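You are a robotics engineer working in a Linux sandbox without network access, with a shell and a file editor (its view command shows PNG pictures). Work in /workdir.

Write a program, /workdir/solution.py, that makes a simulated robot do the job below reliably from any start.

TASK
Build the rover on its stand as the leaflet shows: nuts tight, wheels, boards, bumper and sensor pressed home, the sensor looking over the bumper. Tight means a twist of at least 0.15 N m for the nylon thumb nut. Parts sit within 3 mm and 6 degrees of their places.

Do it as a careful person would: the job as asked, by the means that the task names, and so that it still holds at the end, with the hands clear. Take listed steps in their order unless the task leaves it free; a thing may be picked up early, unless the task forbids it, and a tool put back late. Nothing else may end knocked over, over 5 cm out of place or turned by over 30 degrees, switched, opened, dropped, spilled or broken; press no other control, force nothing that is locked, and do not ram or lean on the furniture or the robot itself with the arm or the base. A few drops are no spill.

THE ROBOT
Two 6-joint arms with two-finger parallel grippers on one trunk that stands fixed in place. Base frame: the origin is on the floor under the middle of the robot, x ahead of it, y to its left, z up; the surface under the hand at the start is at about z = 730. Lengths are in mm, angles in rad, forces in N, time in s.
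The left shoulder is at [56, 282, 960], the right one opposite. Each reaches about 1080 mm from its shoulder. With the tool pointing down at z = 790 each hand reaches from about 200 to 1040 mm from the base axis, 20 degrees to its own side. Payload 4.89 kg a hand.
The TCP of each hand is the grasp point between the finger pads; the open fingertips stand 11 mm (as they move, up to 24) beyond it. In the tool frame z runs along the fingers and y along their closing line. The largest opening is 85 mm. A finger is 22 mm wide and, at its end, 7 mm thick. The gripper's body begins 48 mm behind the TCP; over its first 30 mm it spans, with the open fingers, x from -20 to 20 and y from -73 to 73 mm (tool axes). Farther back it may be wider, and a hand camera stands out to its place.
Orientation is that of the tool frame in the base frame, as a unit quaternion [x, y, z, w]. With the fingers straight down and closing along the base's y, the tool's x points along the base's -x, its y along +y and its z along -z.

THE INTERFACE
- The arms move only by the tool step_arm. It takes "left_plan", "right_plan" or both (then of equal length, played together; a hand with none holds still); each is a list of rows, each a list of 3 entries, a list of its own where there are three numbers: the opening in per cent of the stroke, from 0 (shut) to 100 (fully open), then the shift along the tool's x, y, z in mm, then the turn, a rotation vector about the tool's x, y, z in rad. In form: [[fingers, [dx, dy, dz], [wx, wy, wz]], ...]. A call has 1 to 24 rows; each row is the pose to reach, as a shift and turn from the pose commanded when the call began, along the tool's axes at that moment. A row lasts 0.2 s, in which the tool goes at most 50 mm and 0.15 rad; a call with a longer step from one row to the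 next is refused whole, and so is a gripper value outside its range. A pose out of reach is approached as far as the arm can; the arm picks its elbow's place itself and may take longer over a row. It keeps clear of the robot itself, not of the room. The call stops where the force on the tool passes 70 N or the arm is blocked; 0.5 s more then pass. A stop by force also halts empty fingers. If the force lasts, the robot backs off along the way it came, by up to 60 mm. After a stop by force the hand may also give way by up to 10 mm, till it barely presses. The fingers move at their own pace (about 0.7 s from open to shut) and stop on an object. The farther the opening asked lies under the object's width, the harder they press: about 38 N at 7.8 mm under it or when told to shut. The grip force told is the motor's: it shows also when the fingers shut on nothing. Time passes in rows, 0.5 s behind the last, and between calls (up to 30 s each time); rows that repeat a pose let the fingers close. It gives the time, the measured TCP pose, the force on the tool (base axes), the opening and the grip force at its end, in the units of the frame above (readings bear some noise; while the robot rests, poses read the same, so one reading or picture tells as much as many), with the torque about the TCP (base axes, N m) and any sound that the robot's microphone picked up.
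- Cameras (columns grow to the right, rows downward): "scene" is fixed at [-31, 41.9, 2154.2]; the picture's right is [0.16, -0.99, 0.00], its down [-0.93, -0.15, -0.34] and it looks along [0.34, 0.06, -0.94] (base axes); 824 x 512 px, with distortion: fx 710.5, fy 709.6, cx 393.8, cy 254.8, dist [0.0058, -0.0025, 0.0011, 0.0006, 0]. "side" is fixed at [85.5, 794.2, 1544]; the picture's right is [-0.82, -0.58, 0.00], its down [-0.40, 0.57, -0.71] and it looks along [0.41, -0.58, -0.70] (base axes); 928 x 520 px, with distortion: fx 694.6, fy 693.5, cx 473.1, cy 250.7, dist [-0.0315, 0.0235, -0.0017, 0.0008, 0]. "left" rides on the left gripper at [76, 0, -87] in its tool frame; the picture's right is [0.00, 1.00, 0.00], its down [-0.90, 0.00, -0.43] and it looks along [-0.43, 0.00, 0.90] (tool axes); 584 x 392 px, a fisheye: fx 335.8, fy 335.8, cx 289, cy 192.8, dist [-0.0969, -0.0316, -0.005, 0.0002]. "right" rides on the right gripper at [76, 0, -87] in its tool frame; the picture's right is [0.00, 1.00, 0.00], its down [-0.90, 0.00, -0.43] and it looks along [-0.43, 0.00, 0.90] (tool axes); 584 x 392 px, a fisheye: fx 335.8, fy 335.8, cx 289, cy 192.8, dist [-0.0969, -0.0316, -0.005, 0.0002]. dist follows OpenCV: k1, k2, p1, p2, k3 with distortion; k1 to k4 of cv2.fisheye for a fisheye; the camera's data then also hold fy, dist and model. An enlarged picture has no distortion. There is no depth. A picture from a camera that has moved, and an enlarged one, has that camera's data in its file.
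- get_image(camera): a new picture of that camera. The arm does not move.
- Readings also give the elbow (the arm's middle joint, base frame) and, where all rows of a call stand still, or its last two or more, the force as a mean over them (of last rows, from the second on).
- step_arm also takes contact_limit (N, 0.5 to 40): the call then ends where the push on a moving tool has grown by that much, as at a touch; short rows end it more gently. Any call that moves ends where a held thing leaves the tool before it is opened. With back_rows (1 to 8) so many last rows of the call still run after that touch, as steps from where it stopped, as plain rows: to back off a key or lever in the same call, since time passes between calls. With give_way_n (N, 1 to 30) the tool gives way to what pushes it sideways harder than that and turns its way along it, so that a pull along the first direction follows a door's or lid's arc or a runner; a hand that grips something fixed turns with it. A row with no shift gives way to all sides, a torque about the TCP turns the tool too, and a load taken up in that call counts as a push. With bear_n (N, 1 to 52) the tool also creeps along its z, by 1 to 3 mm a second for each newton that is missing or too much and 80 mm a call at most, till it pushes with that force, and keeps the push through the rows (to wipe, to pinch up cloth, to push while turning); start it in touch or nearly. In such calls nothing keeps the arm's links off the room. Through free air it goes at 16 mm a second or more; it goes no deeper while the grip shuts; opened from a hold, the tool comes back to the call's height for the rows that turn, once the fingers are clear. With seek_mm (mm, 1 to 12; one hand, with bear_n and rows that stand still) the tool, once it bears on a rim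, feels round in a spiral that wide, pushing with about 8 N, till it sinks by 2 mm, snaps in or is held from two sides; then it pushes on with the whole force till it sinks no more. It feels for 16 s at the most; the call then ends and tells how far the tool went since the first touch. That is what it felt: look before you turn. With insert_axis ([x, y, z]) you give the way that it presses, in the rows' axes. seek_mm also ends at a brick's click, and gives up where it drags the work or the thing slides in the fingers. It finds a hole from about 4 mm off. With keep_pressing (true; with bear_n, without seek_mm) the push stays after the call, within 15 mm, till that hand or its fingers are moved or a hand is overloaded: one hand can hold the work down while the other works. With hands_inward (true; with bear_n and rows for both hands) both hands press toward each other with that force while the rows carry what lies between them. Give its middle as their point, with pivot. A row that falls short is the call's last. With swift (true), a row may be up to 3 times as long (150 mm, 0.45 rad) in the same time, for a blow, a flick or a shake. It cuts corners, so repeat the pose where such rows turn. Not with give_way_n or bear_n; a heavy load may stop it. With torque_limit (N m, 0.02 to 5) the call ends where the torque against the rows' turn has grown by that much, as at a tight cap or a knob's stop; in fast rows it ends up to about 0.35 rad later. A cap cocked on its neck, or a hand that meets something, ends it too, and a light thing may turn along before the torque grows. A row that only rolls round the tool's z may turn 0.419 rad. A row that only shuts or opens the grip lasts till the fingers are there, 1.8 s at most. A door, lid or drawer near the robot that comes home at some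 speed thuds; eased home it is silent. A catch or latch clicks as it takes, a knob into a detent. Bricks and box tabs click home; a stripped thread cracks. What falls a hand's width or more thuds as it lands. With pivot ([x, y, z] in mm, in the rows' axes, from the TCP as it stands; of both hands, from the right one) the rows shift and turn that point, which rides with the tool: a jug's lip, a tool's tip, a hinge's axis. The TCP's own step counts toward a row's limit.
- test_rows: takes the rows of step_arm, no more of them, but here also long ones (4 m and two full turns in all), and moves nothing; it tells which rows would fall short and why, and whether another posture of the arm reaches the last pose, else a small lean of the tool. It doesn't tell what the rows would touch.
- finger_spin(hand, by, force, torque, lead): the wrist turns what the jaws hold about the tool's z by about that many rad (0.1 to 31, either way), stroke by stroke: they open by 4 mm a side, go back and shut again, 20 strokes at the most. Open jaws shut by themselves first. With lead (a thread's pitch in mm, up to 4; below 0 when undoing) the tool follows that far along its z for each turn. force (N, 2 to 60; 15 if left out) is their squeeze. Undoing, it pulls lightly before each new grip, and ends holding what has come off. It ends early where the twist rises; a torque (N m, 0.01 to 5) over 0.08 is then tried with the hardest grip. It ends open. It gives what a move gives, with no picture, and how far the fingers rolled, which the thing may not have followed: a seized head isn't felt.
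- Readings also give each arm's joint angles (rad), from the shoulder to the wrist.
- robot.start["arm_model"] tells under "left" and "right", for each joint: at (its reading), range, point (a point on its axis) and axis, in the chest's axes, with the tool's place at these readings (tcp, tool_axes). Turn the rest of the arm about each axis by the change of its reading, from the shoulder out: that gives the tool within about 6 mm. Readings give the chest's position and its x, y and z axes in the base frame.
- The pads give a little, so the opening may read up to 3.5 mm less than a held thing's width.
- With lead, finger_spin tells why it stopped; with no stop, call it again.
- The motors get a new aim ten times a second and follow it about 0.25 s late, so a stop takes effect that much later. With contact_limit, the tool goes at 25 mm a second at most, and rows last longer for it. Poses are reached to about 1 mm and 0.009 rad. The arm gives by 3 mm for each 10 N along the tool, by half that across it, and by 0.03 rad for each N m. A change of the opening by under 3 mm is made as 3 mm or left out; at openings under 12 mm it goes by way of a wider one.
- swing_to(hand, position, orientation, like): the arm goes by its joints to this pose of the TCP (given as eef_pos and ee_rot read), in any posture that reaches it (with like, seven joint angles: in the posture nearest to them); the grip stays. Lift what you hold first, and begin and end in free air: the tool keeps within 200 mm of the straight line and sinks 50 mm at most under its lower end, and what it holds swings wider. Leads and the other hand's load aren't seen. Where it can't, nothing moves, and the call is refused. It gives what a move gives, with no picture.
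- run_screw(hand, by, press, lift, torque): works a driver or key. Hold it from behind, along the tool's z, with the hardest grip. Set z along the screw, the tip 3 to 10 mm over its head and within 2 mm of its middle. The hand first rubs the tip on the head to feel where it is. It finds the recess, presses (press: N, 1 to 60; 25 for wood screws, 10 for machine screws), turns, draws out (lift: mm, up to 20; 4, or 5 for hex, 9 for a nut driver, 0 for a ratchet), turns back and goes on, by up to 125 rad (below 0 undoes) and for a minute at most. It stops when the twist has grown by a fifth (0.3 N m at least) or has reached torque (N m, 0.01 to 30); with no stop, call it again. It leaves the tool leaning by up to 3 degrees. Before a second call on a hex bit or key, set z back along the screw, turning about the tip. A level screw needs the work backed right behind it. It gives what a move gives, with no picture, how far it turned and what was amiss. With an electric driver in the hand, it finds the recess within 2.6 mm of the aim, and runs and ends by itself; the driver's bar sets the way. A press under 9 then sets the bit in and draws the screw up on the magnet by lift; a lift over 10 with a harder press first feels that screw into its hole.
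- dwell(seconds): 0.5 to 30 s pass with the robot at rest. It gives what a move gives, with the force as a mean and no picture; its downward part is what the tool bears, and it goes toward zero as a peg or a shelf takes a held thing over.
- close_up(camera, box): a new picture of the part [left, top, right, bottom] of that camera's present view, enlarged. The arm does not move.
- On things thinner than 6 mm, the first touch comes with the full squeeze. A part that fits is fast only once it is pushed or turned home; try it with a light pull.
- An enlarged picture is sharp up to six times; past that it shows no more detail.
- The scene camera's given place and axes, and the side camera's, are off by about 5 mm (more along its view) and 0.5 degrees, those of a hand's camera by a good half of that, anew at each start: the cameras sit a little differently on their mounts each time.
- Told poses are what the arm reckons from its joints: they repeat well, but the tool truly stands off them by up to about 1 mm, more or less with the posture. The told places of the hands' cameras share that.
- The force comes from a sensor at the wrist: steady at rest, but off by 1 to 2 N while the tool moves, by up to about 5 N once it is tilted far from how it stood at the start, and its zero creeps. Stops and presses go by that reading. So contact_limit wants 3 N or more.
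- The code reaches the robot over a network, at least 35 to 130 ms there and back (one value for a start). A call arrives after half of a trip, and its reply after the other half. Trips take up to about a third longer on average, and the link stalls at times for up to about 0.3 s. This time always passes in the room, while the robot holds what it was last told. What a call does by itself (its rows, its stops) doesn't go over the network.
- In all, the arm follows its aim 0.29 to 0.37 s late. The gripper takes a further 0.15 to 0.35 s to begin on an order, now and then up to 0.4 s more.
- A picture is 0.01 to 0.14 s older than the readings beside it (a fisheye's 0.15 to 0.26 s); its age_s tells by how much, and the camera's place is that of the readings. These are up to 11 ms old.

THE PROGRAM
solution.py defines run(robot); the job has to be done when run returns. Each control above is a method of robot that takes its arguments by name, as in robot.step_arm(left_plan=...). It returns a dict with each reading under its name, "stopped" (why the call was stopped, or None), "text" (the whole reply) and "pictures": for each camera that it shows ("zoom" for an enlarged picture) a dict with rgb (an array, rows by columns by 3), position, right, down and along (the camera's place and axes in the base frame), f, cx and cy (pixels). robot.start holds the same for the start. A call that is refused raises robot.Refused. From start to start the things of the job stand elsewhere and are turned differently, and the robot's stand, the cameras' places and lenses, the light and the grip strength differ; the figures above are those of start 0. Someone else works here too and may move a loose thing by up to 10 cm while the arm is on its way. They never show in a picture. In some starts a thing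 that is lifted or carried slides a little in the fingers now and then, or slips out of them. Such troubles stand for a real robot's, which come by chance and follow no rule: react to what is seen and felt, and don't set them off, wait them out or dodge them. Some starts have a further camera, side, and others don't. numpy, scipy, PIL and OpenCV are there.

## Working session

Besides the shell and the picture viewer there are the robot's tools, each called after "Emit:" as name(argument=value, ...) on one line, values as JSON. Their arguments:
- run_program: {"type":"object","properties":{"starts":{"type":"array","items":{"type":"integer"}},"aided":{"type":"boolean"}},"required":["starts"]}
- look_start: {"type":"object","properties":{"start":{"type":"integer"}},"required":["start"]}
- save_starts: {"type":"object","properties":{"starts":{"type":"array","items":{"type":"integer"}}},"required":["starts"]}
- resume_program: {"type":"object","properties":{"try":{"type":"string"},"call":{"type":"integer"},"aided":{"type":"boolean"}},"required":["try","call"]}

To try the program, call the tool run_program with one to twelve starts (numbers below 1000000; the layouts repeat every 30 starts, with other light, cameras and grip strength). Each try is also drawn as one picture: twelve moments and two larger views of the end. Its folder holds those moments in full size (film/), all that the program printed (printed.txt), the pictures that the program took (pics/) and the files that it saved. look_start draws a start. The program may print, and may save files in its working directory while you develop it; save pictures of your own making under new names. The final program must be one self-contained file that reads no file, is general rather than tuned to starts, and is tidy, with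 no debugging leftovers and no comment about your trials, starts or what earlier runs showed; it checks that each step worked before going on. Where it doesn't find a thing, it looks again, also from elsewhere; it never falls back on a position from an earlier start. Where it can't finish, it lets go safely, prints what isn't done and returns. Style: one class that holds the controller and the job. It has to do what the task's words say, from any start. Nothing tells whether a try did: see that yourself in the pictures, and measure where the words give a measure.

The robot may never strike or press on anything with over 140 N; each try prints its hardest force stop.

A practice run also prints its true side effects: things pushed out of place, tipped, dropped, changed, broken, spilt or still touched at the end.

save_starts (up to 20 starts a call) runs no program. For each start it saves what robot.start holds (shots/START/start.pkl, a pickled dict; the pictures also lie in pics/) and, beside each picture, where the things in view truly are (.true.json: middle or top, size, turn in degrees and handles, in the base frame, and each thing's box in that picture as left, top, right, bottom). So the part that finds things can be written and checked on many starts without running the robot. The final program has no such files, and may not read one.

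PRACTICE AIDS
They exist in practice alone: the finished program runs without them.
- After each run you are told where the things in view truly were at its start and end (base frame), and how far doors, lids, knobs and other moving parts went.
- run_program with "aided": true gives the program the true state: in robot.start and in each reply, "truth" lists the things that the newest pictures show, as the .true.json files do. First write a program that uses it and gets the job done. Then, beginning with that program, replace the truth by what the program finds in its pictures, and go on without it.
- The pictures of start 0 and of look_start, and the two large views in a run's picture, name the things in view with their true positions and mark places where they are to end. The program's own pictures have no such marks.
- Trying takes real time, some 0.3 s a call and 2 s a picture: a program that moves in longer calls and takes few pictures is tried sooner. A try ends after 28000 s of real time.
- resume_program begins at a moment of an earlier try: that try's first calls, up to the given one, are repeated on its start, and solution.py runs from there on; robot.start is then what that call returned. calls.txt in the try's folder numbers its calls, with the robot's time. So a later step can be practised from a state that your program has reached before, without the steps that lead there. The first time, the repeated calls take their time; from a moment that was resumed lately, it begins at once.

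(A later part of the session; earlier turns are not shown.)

View /workdir/v/a.png

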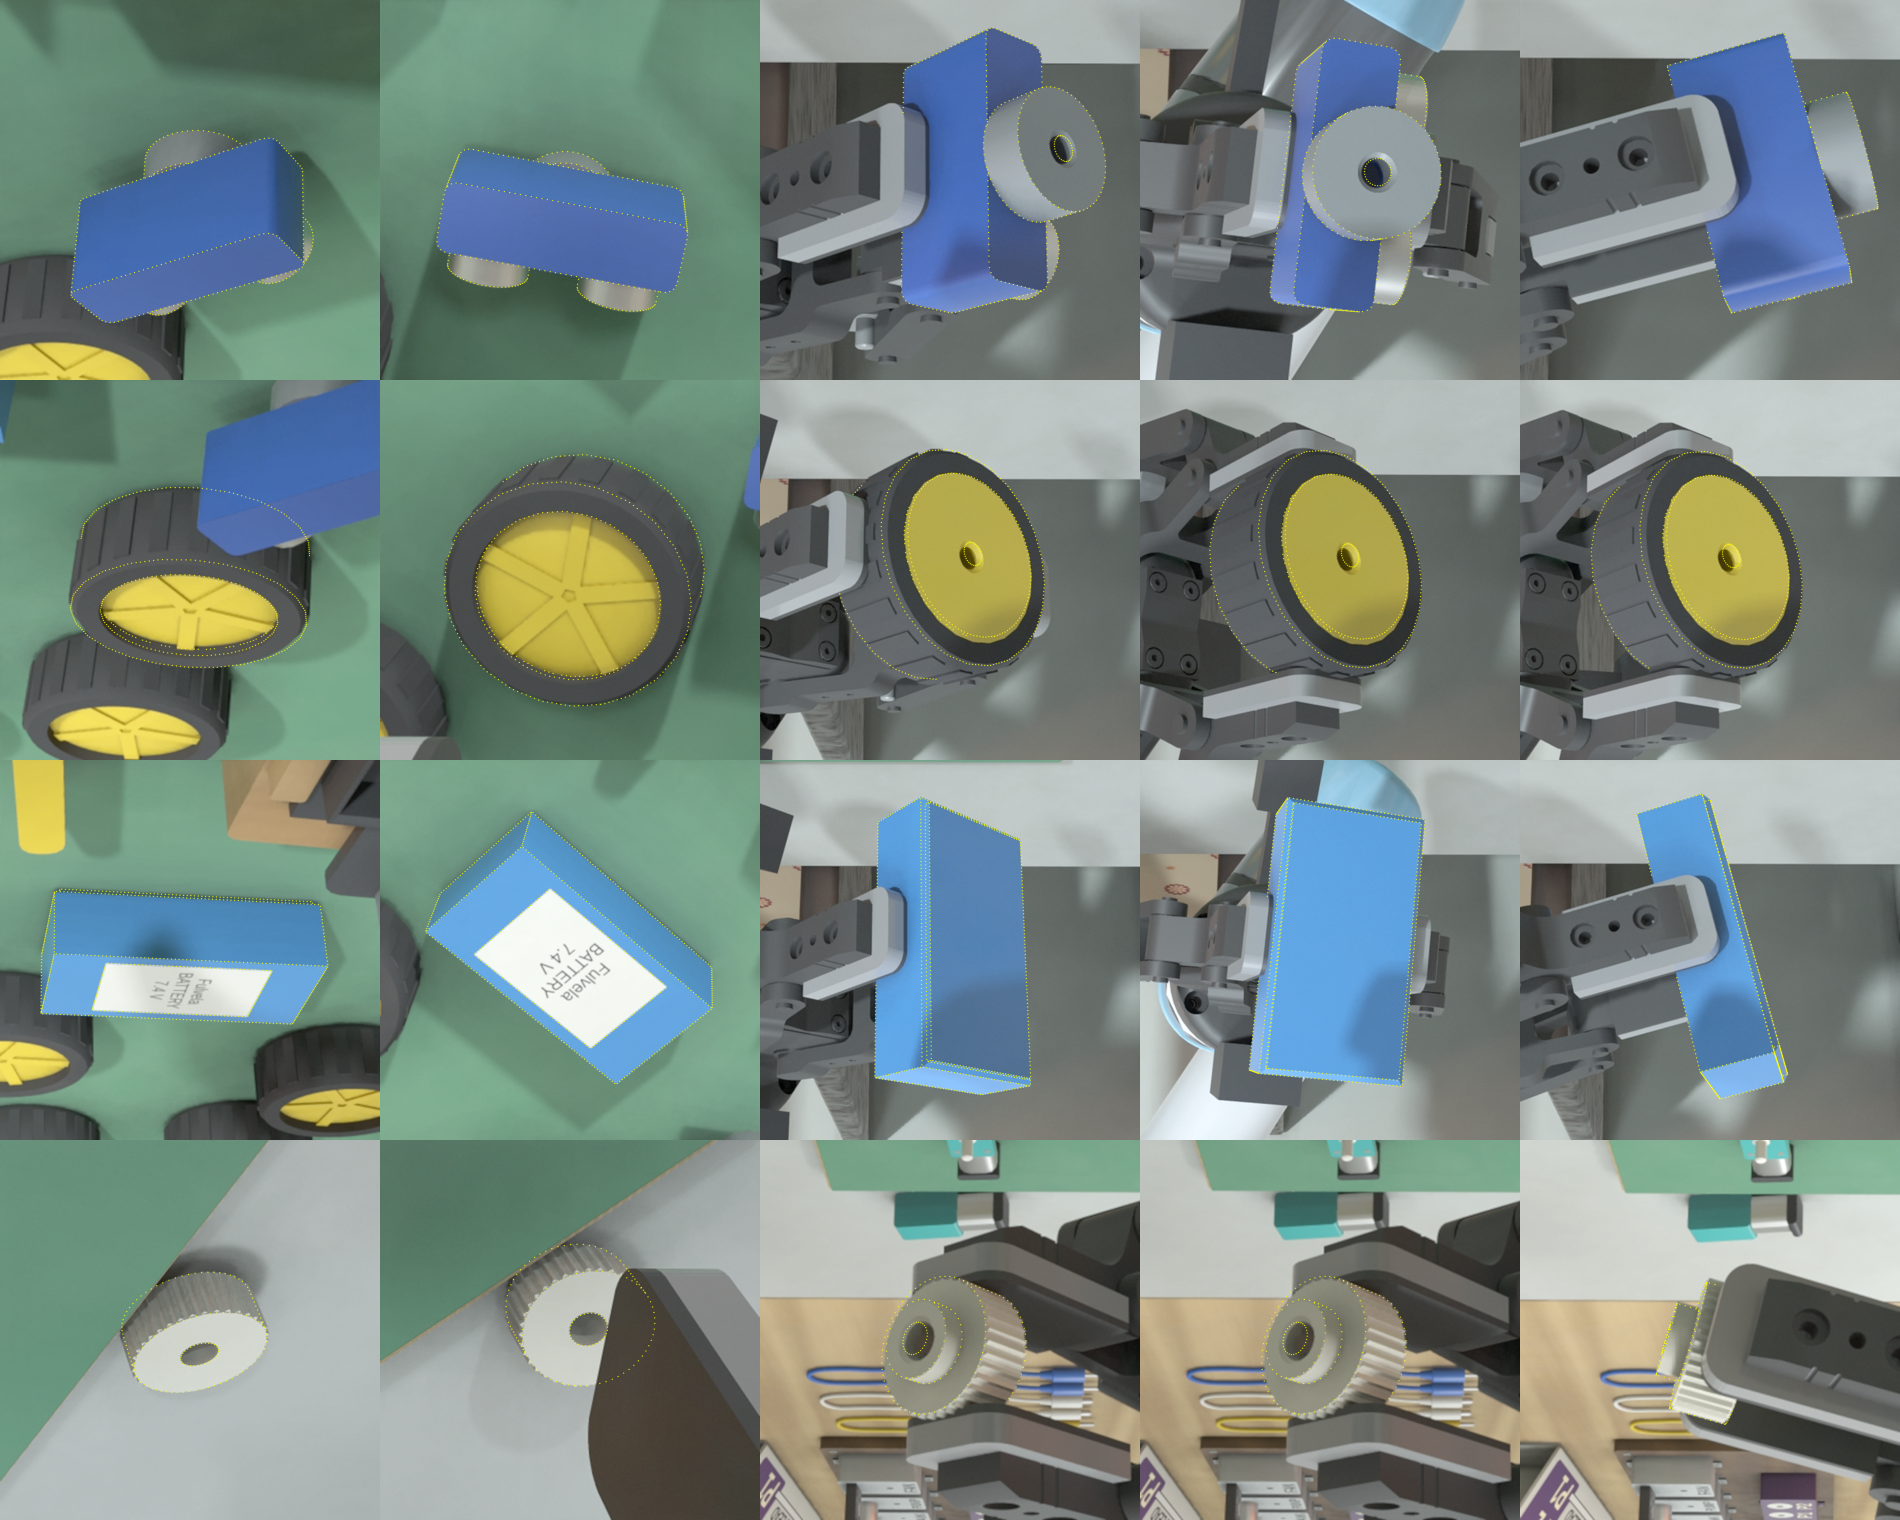

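```bash
cd /workdir && ls && cat src/a_geom.py src/c_edges.py
```

```text
P_chassis.pkl
P_deck.pkl
__pycache__
core.py
devfit.py
devmodels.py
dv.py
he0.pkl
he1.pkl
mont.py
pics
runs
shots
solution.py
src
start0
v
xlib.py
import itertools
from types import SimpleNamespace as Record

import cv2
import numpy as np
from scipy.spatial import cKDTree
from scipy.spatial.transform import Rotation

# ---------------------------------------------------------------- frames

EX, EY, EZ = np.eye(3)


def unit(v):
    return np.asarray(v, float) / np.linalg.norm(v)


def turn(axis, degrees):
    """Rotation matrix about an axis."""
    return Rotation.from_rotvec(unit(axis) * np.radians(degrees)).as_matrix()


def frame(origin=(0, 0, 0), axes=None):
    pose = np.eye(4)
    pose[:3, 3] = origin
    if axes is not None:
        pose[:3, :3] = axes
    return pose


def inverse(pose):
    return frame(-pose[:3, :3].T @ pose[:3, 3], pose[:3, :3].T)


def place(pose, points):
    """Points of a frame, given in its parent."""
    return np.asarray(points, float) @ pose[:3, :3].T + pose[:3, 3]


def shifted(pose, by):
    return frame(pose[:3, 3] + by, pose[:3, :3])


def nudged(pose, step):
    """The pose shifted by step[:3] and turned about its origin by step[3:]."""
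    return frame(pose[:3, 3] + step[:3], Rotation.from_rotvec(step[3:]).as_matrix() @ pose[:3, :3])


def step_between(start, end):
    """The step for which nudged(start, step) is end."""
    spin = Rotation.from_matrix(end[:3, :3] @ start[:3, :3].T).as_rotvec()
    return np.r_[end[:3, 3] - start[:3, 3], spin]


def apart(start, end):
    """Distance in mm and angle in degrees between two poses."""
    step = step_between(start, end)
    return np.linalg.norm(step[:3]), np.degrees(np.linalg.norm(step[3:]))


def angle(a, b):
    return np.degrees(np.arccos(np.clip(unit(a) @ unit(b), -1, 1)))


def aligning(a, b):
    """The smallest rotation that takes direction a to direction b."""
    axis = np.cross(a, b)
    if np.linalg.norm(axis) < 1e-9:
        axis = np.cross(a, np.eye(3)[np.argmin(np.abs(a))])
    return turn(axis, angle(a, b))


# ---------------------------------------------------------------- solids

def prism(colour, outline, ends, axis=2):
    """A convex outline, in the two axes that follow `axis`, drawn out along it."""
    outline = np.asarray(outline, float)
    after = np.roll(outline, -1, 0)
    if np.sum(outline[:, 0] * after[:, 1] - outline[:, 1] * after[:, 0]) < 0:
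        outline = outline[::-1]
    rings = [np.c_[np.full(len(outline), end), outline] for end in sorted(ends)]
    return colour, np.roll(rings, axis, 2)


def block(colour, x, y, z, corner=0.0, axis=2):
    """A box between these limits, its edges along `axis` rounded."""
    ends, u, v = np.sort(np.roll([x, y, z], -axis, 0))
    outline = []
    for quarter, (i, j) in enumerate([(1, 1), (0, 1), (0, 0), (1, 0)]):
        middle = np.array([u[i] + corner * (1 - 2 * i), v[j] + corner * (1 - 2 * j)])
        for a in np.radians(90 * quarter + np.linspace(0, 90, 5 if corner else 1)):
            outline.append(middle + corner * np.array([np.cos(a), np.sin(a)]))
    return prism(colour, outline, ends, axis)


def disc(colour, middle, radius, ends, axis=2):
    a = np.linspace(0, 2 * np.pi, 32, endpoint=False)
    return prism(colour, middle + radius * np.c_[np.cos(a), np.sin(a)], ends, axis)


def solid(prisms, spacing=1.5):
    """A body of prisms, with their faces as planes and with points along their edges."""
    normals, offsets, first, edges = [], [], [], []
    for index, (_, (low, high)) in enumerate(prisms):
        n, base, up = len(low), len(normals), unit(high[0] - low[0])
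        sides = [unit(np.cross(low[(i + 1) % n] - low[i], up)) for i in range(n)]
        first.append(base)
        normals += sides + [-up, up]
        offsets += [s @ p for s, p in zip(sides, low)] + [-up @ low[0], up @ high[0]]
        thick = (high[0] - low[0]) @ up > 0.3
        for i in range(n):
            j = (i + 1) % n
            edges.append((high[i], high[j], base + i, base + n + 1, index))
            if thick:
                edges.append((low[i], low[j], base + i, base + n, index))
                edges.append((low[j], high[j], base + i, base + j, index))
    starts, stops, face_a, face_b, owner = (np.array(column) for column in zip(*edges))
    body = Record(prisms=prisms, normals=np.array(normals), offsets=np.array(offsets), first=np.array(first),
                  colours=np.array([colour for colour, _ in prisms]), starts=starts, stops=stops,
                  corners=np.vstack([rings.reshape(-1, 3) for _, rings in prisms]))
    lengths = np.linalg.norm(stops - starts, axis=1)
    counts = np.maximum(1, np.round(lengths / spacing)).astype(int)
    edge = np.repeat(np.arange(len(edges)), counts)
    share = np.concatenate([(np.arange(n) + 0.5) / n for n in counts])
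    points = starts[edge] + share[:, None] * (stops - starts)[edge]

    # Edges buried in a neighbour, or flush with one of the same colour, don't show.
    a, b = 0.2 * body.normals[face_a[edge]], 0.2 * body.normals[face_b[edge]]
    sharp = np.sum(a * b, 1) < 0.035
    beyond, past_a, past_b = (plane_gaps(body, points + side) < 0 for side in (a + b, a - b, b - a))
    alike = body.colours[owner[edge], None] == body.colours
    buried = beyond.any(1) & (past_a.any(1) & past_b.any(1) | ~sharp)
    flush = sharp & ~beyond.any(1) & ((past_a | past_b) & alike).any(1)
    keep = ~buried & ~flush
    body.edge, body.share, body.points, body.sharp = edge[keep], share[keep], points[keep], sharp[keep]
    body.face_a, body.face_b, body.owner = face_a[body.edge], face_b[body.edge], owner[body.edge]
    body.tangents = ((stops - starts) / lengths[:, None])[body.edge]
    body.stretch = (lengths / counts)[body.edge]
    body.low, body.high = body.corners.min(0), body.corners.max(0)
    body.middle = (body.low + body.high) / 2
    body.radius = np.linalg.norm(body.corners - body.middle, axis=1).max()
    return body


def plane_gaps(body, points):
    """How far each point lies outside each prism (negative inside)."""
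    return np.maximum.reduceat(points @ body.normals.T - body.offsets, body.first, axis=1)


def cast(body, eye, points):
    """Where rays from the eye through the points meet the body (1 is at the point), and which prism."""
    slope = ((points - eye) @ body.normals.T).astype(np.float32)
    slope[slope == 0] = 1e-9
    reach = (body.offsets - body.normals @ eye).astype(np.float32) / slope
    enter = np.maximum.reduceat(np.where(slope < 0, reach, -np.inf), body.first, axis=1)
    leave = np.minimum.reduceat(np.where(slope > 0, reach, np.inf), body.first, axis=1)
    enter[(enter > leave) | (enter < 0)] = np.inf
    return enter.min(1), enter.argmin(1)
# ---------------------------------------------------------------- fitting solids to pictures

def project(view, points):
    local = place(inverse(view.pose), points)
    return local[..., :2] / np.maximum(local[..., 2:], 1e-3) * view.f + view.centre


def in_view(view, points, margin=4):
    pixels = project(view, points)
    return np.all((pixels > margin) & (pixels < np.array(view.rgb.shape[1::-1]) - 1 - margin), -1)


def hidden(view, points, others):
    """Which points the other bodies, given with their poses, hide from the camera."""
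    eye, lost = view.pose[:3, 3], np.zeros(len(points), bool)
    rays = points - eye
    for body, pose in others:
        towards = place(pose, body.middle) - eye
        along = np.clip(rays @ towards / np.sum(rays * rays, 1), 0, 1)
        near = ~lost & (np.linalg.norm(rays * along[:, None] - towards, axis=1) < body.radius)
        if near.any():
            back = inverse(pose)
            lost[near] = cast(body, place(back, eye), place(back, points[near]))[0] < 0.995
    return lost


def seen_edges(body, pose, view, others=()):
    """Indices of the body's edge points that the picture should show."""
    eye = place(inverse(pose), view.pose[:3, 3])
    facing = body.normals @ eye > body.offsets
    a, b = facing[body.face_a], facing[body.face_b]
    index = np.flatnonzero(((a != b) | (a & body.sharp)) & in_view(view, place(pose, body.points)))
    if len(index):
        points = body.points[index]
        index = index[(1 - cast(body, eye, points)[0]) * np.linalg.norm(points - eye, axis=1) < 0.5]
    return index[~hidden(view, place(pose, body.points[index]), list(others) + view.own)]


def sample(image, pixels):
    pixels = pixels.astype(np.float32)
    return cv2.remap(image, pixels[..., 0], pixels[..., 1], cv2.INTER_LINEAR, borderMode=cv2.BORDER_REPLICATE)


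def match_edges(view, points, tangents, reach):
    """Seek an edge of the picture across each edge point, about `reach` mm to either side.

    Gives the direction of search in space, how far along it the edge lies (mm), and its clearness (0 to 1).
    """
    eye = view.pose[:3, 3]
    across = np.cross(tangents, points - eye)
    across /= np.linalg.norm(across, axis=1, keepdims=True) + 1e-9
    pixels = project(view, points)
    along = project(view, points + 0.1 * tangents) - pixels
    along /= np.linalg.norm(along, axis=1, keepdims=True) + 1e-9
    normal = along[:, ::-1] * [-1, 1]
    per_mm = np.sum((project(view, points + 0.1 * across) - pixels) * normal, 1) / 0.1
    scale = np.median(np.abs(per_mm))
    stride = max(1.0, reach * scale / 10)
    count = int(np.ceil(2.5 * reach * scale / stride)) + 3
    steps = np.arange(-count, count + 1) * stride
    line = pixels[:, None] + normal[:, None] * steps[:, None]
    strips = [sample(view.smooth, line + k * stride * along[:, None]) for k in (-3, -1, 1, 3)]
    profile = np.mean(strips, 0)
    change = profile[:, 2:] - profile[:, :-2]
    level = cv2.blur(profile, (9, 1))[:, 1:-1] + 20
    bright = np.sum(change * level, 2, keepdims=True) / np.sum(level * level, 2, keepdims=True)
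    tint = np.linalg.norm(change - bright * level, axis=2) / level.mean(2)
    strength = np.hypot(bright[..., 0], 1.5 * tint)
    middle = strength[:, 1:-1]
    peaks = np.where((middle >= strength[:, 2:]) & (middle > strength[:, :-2]), middle, 0)
    clear = peaks ** 2 / (peaks ** 2 + 0.07 ** 2)
    near = np.exp(-0.5 * (steps[2:-2] / (reach * np.abs(per_mm[:, None]) + 1)) ** 2)
    best = np.argmax(clear * peaks ** 0.3 * near, 1)
    rows = np.arange(len(points))
    before, at, after = (strength[rows, best + k] for k in range(3))
    between = np.clip(0.5 * (before - after) / np.minimum(before - 2 * at + after, -1e-6), -0.5, 0.5)
    found = steps[best + 2] + between * stride

    # An edge of the picture belongs to the nearest edge of the solid that runs its way.
    spot = pixels + normal * found[:, None]
    rivals = cKDTree(pixels).query(spot, k=list(range(1, min(5, len(points)) + 1)))[1]
    away = np.abs(np.sum((spot[:, None] - pixels[rivals]) * normal[rivals], 2))
    parallel = np.abs(np.sum(along[rivals] * along[:, None], 2)) > 0.95
    taken = np.any(parallel & (away < np.abs(found[:, None]) - 1.0), 1)
    return across, found / per_mm, clear[rows, best] * ~taken
```

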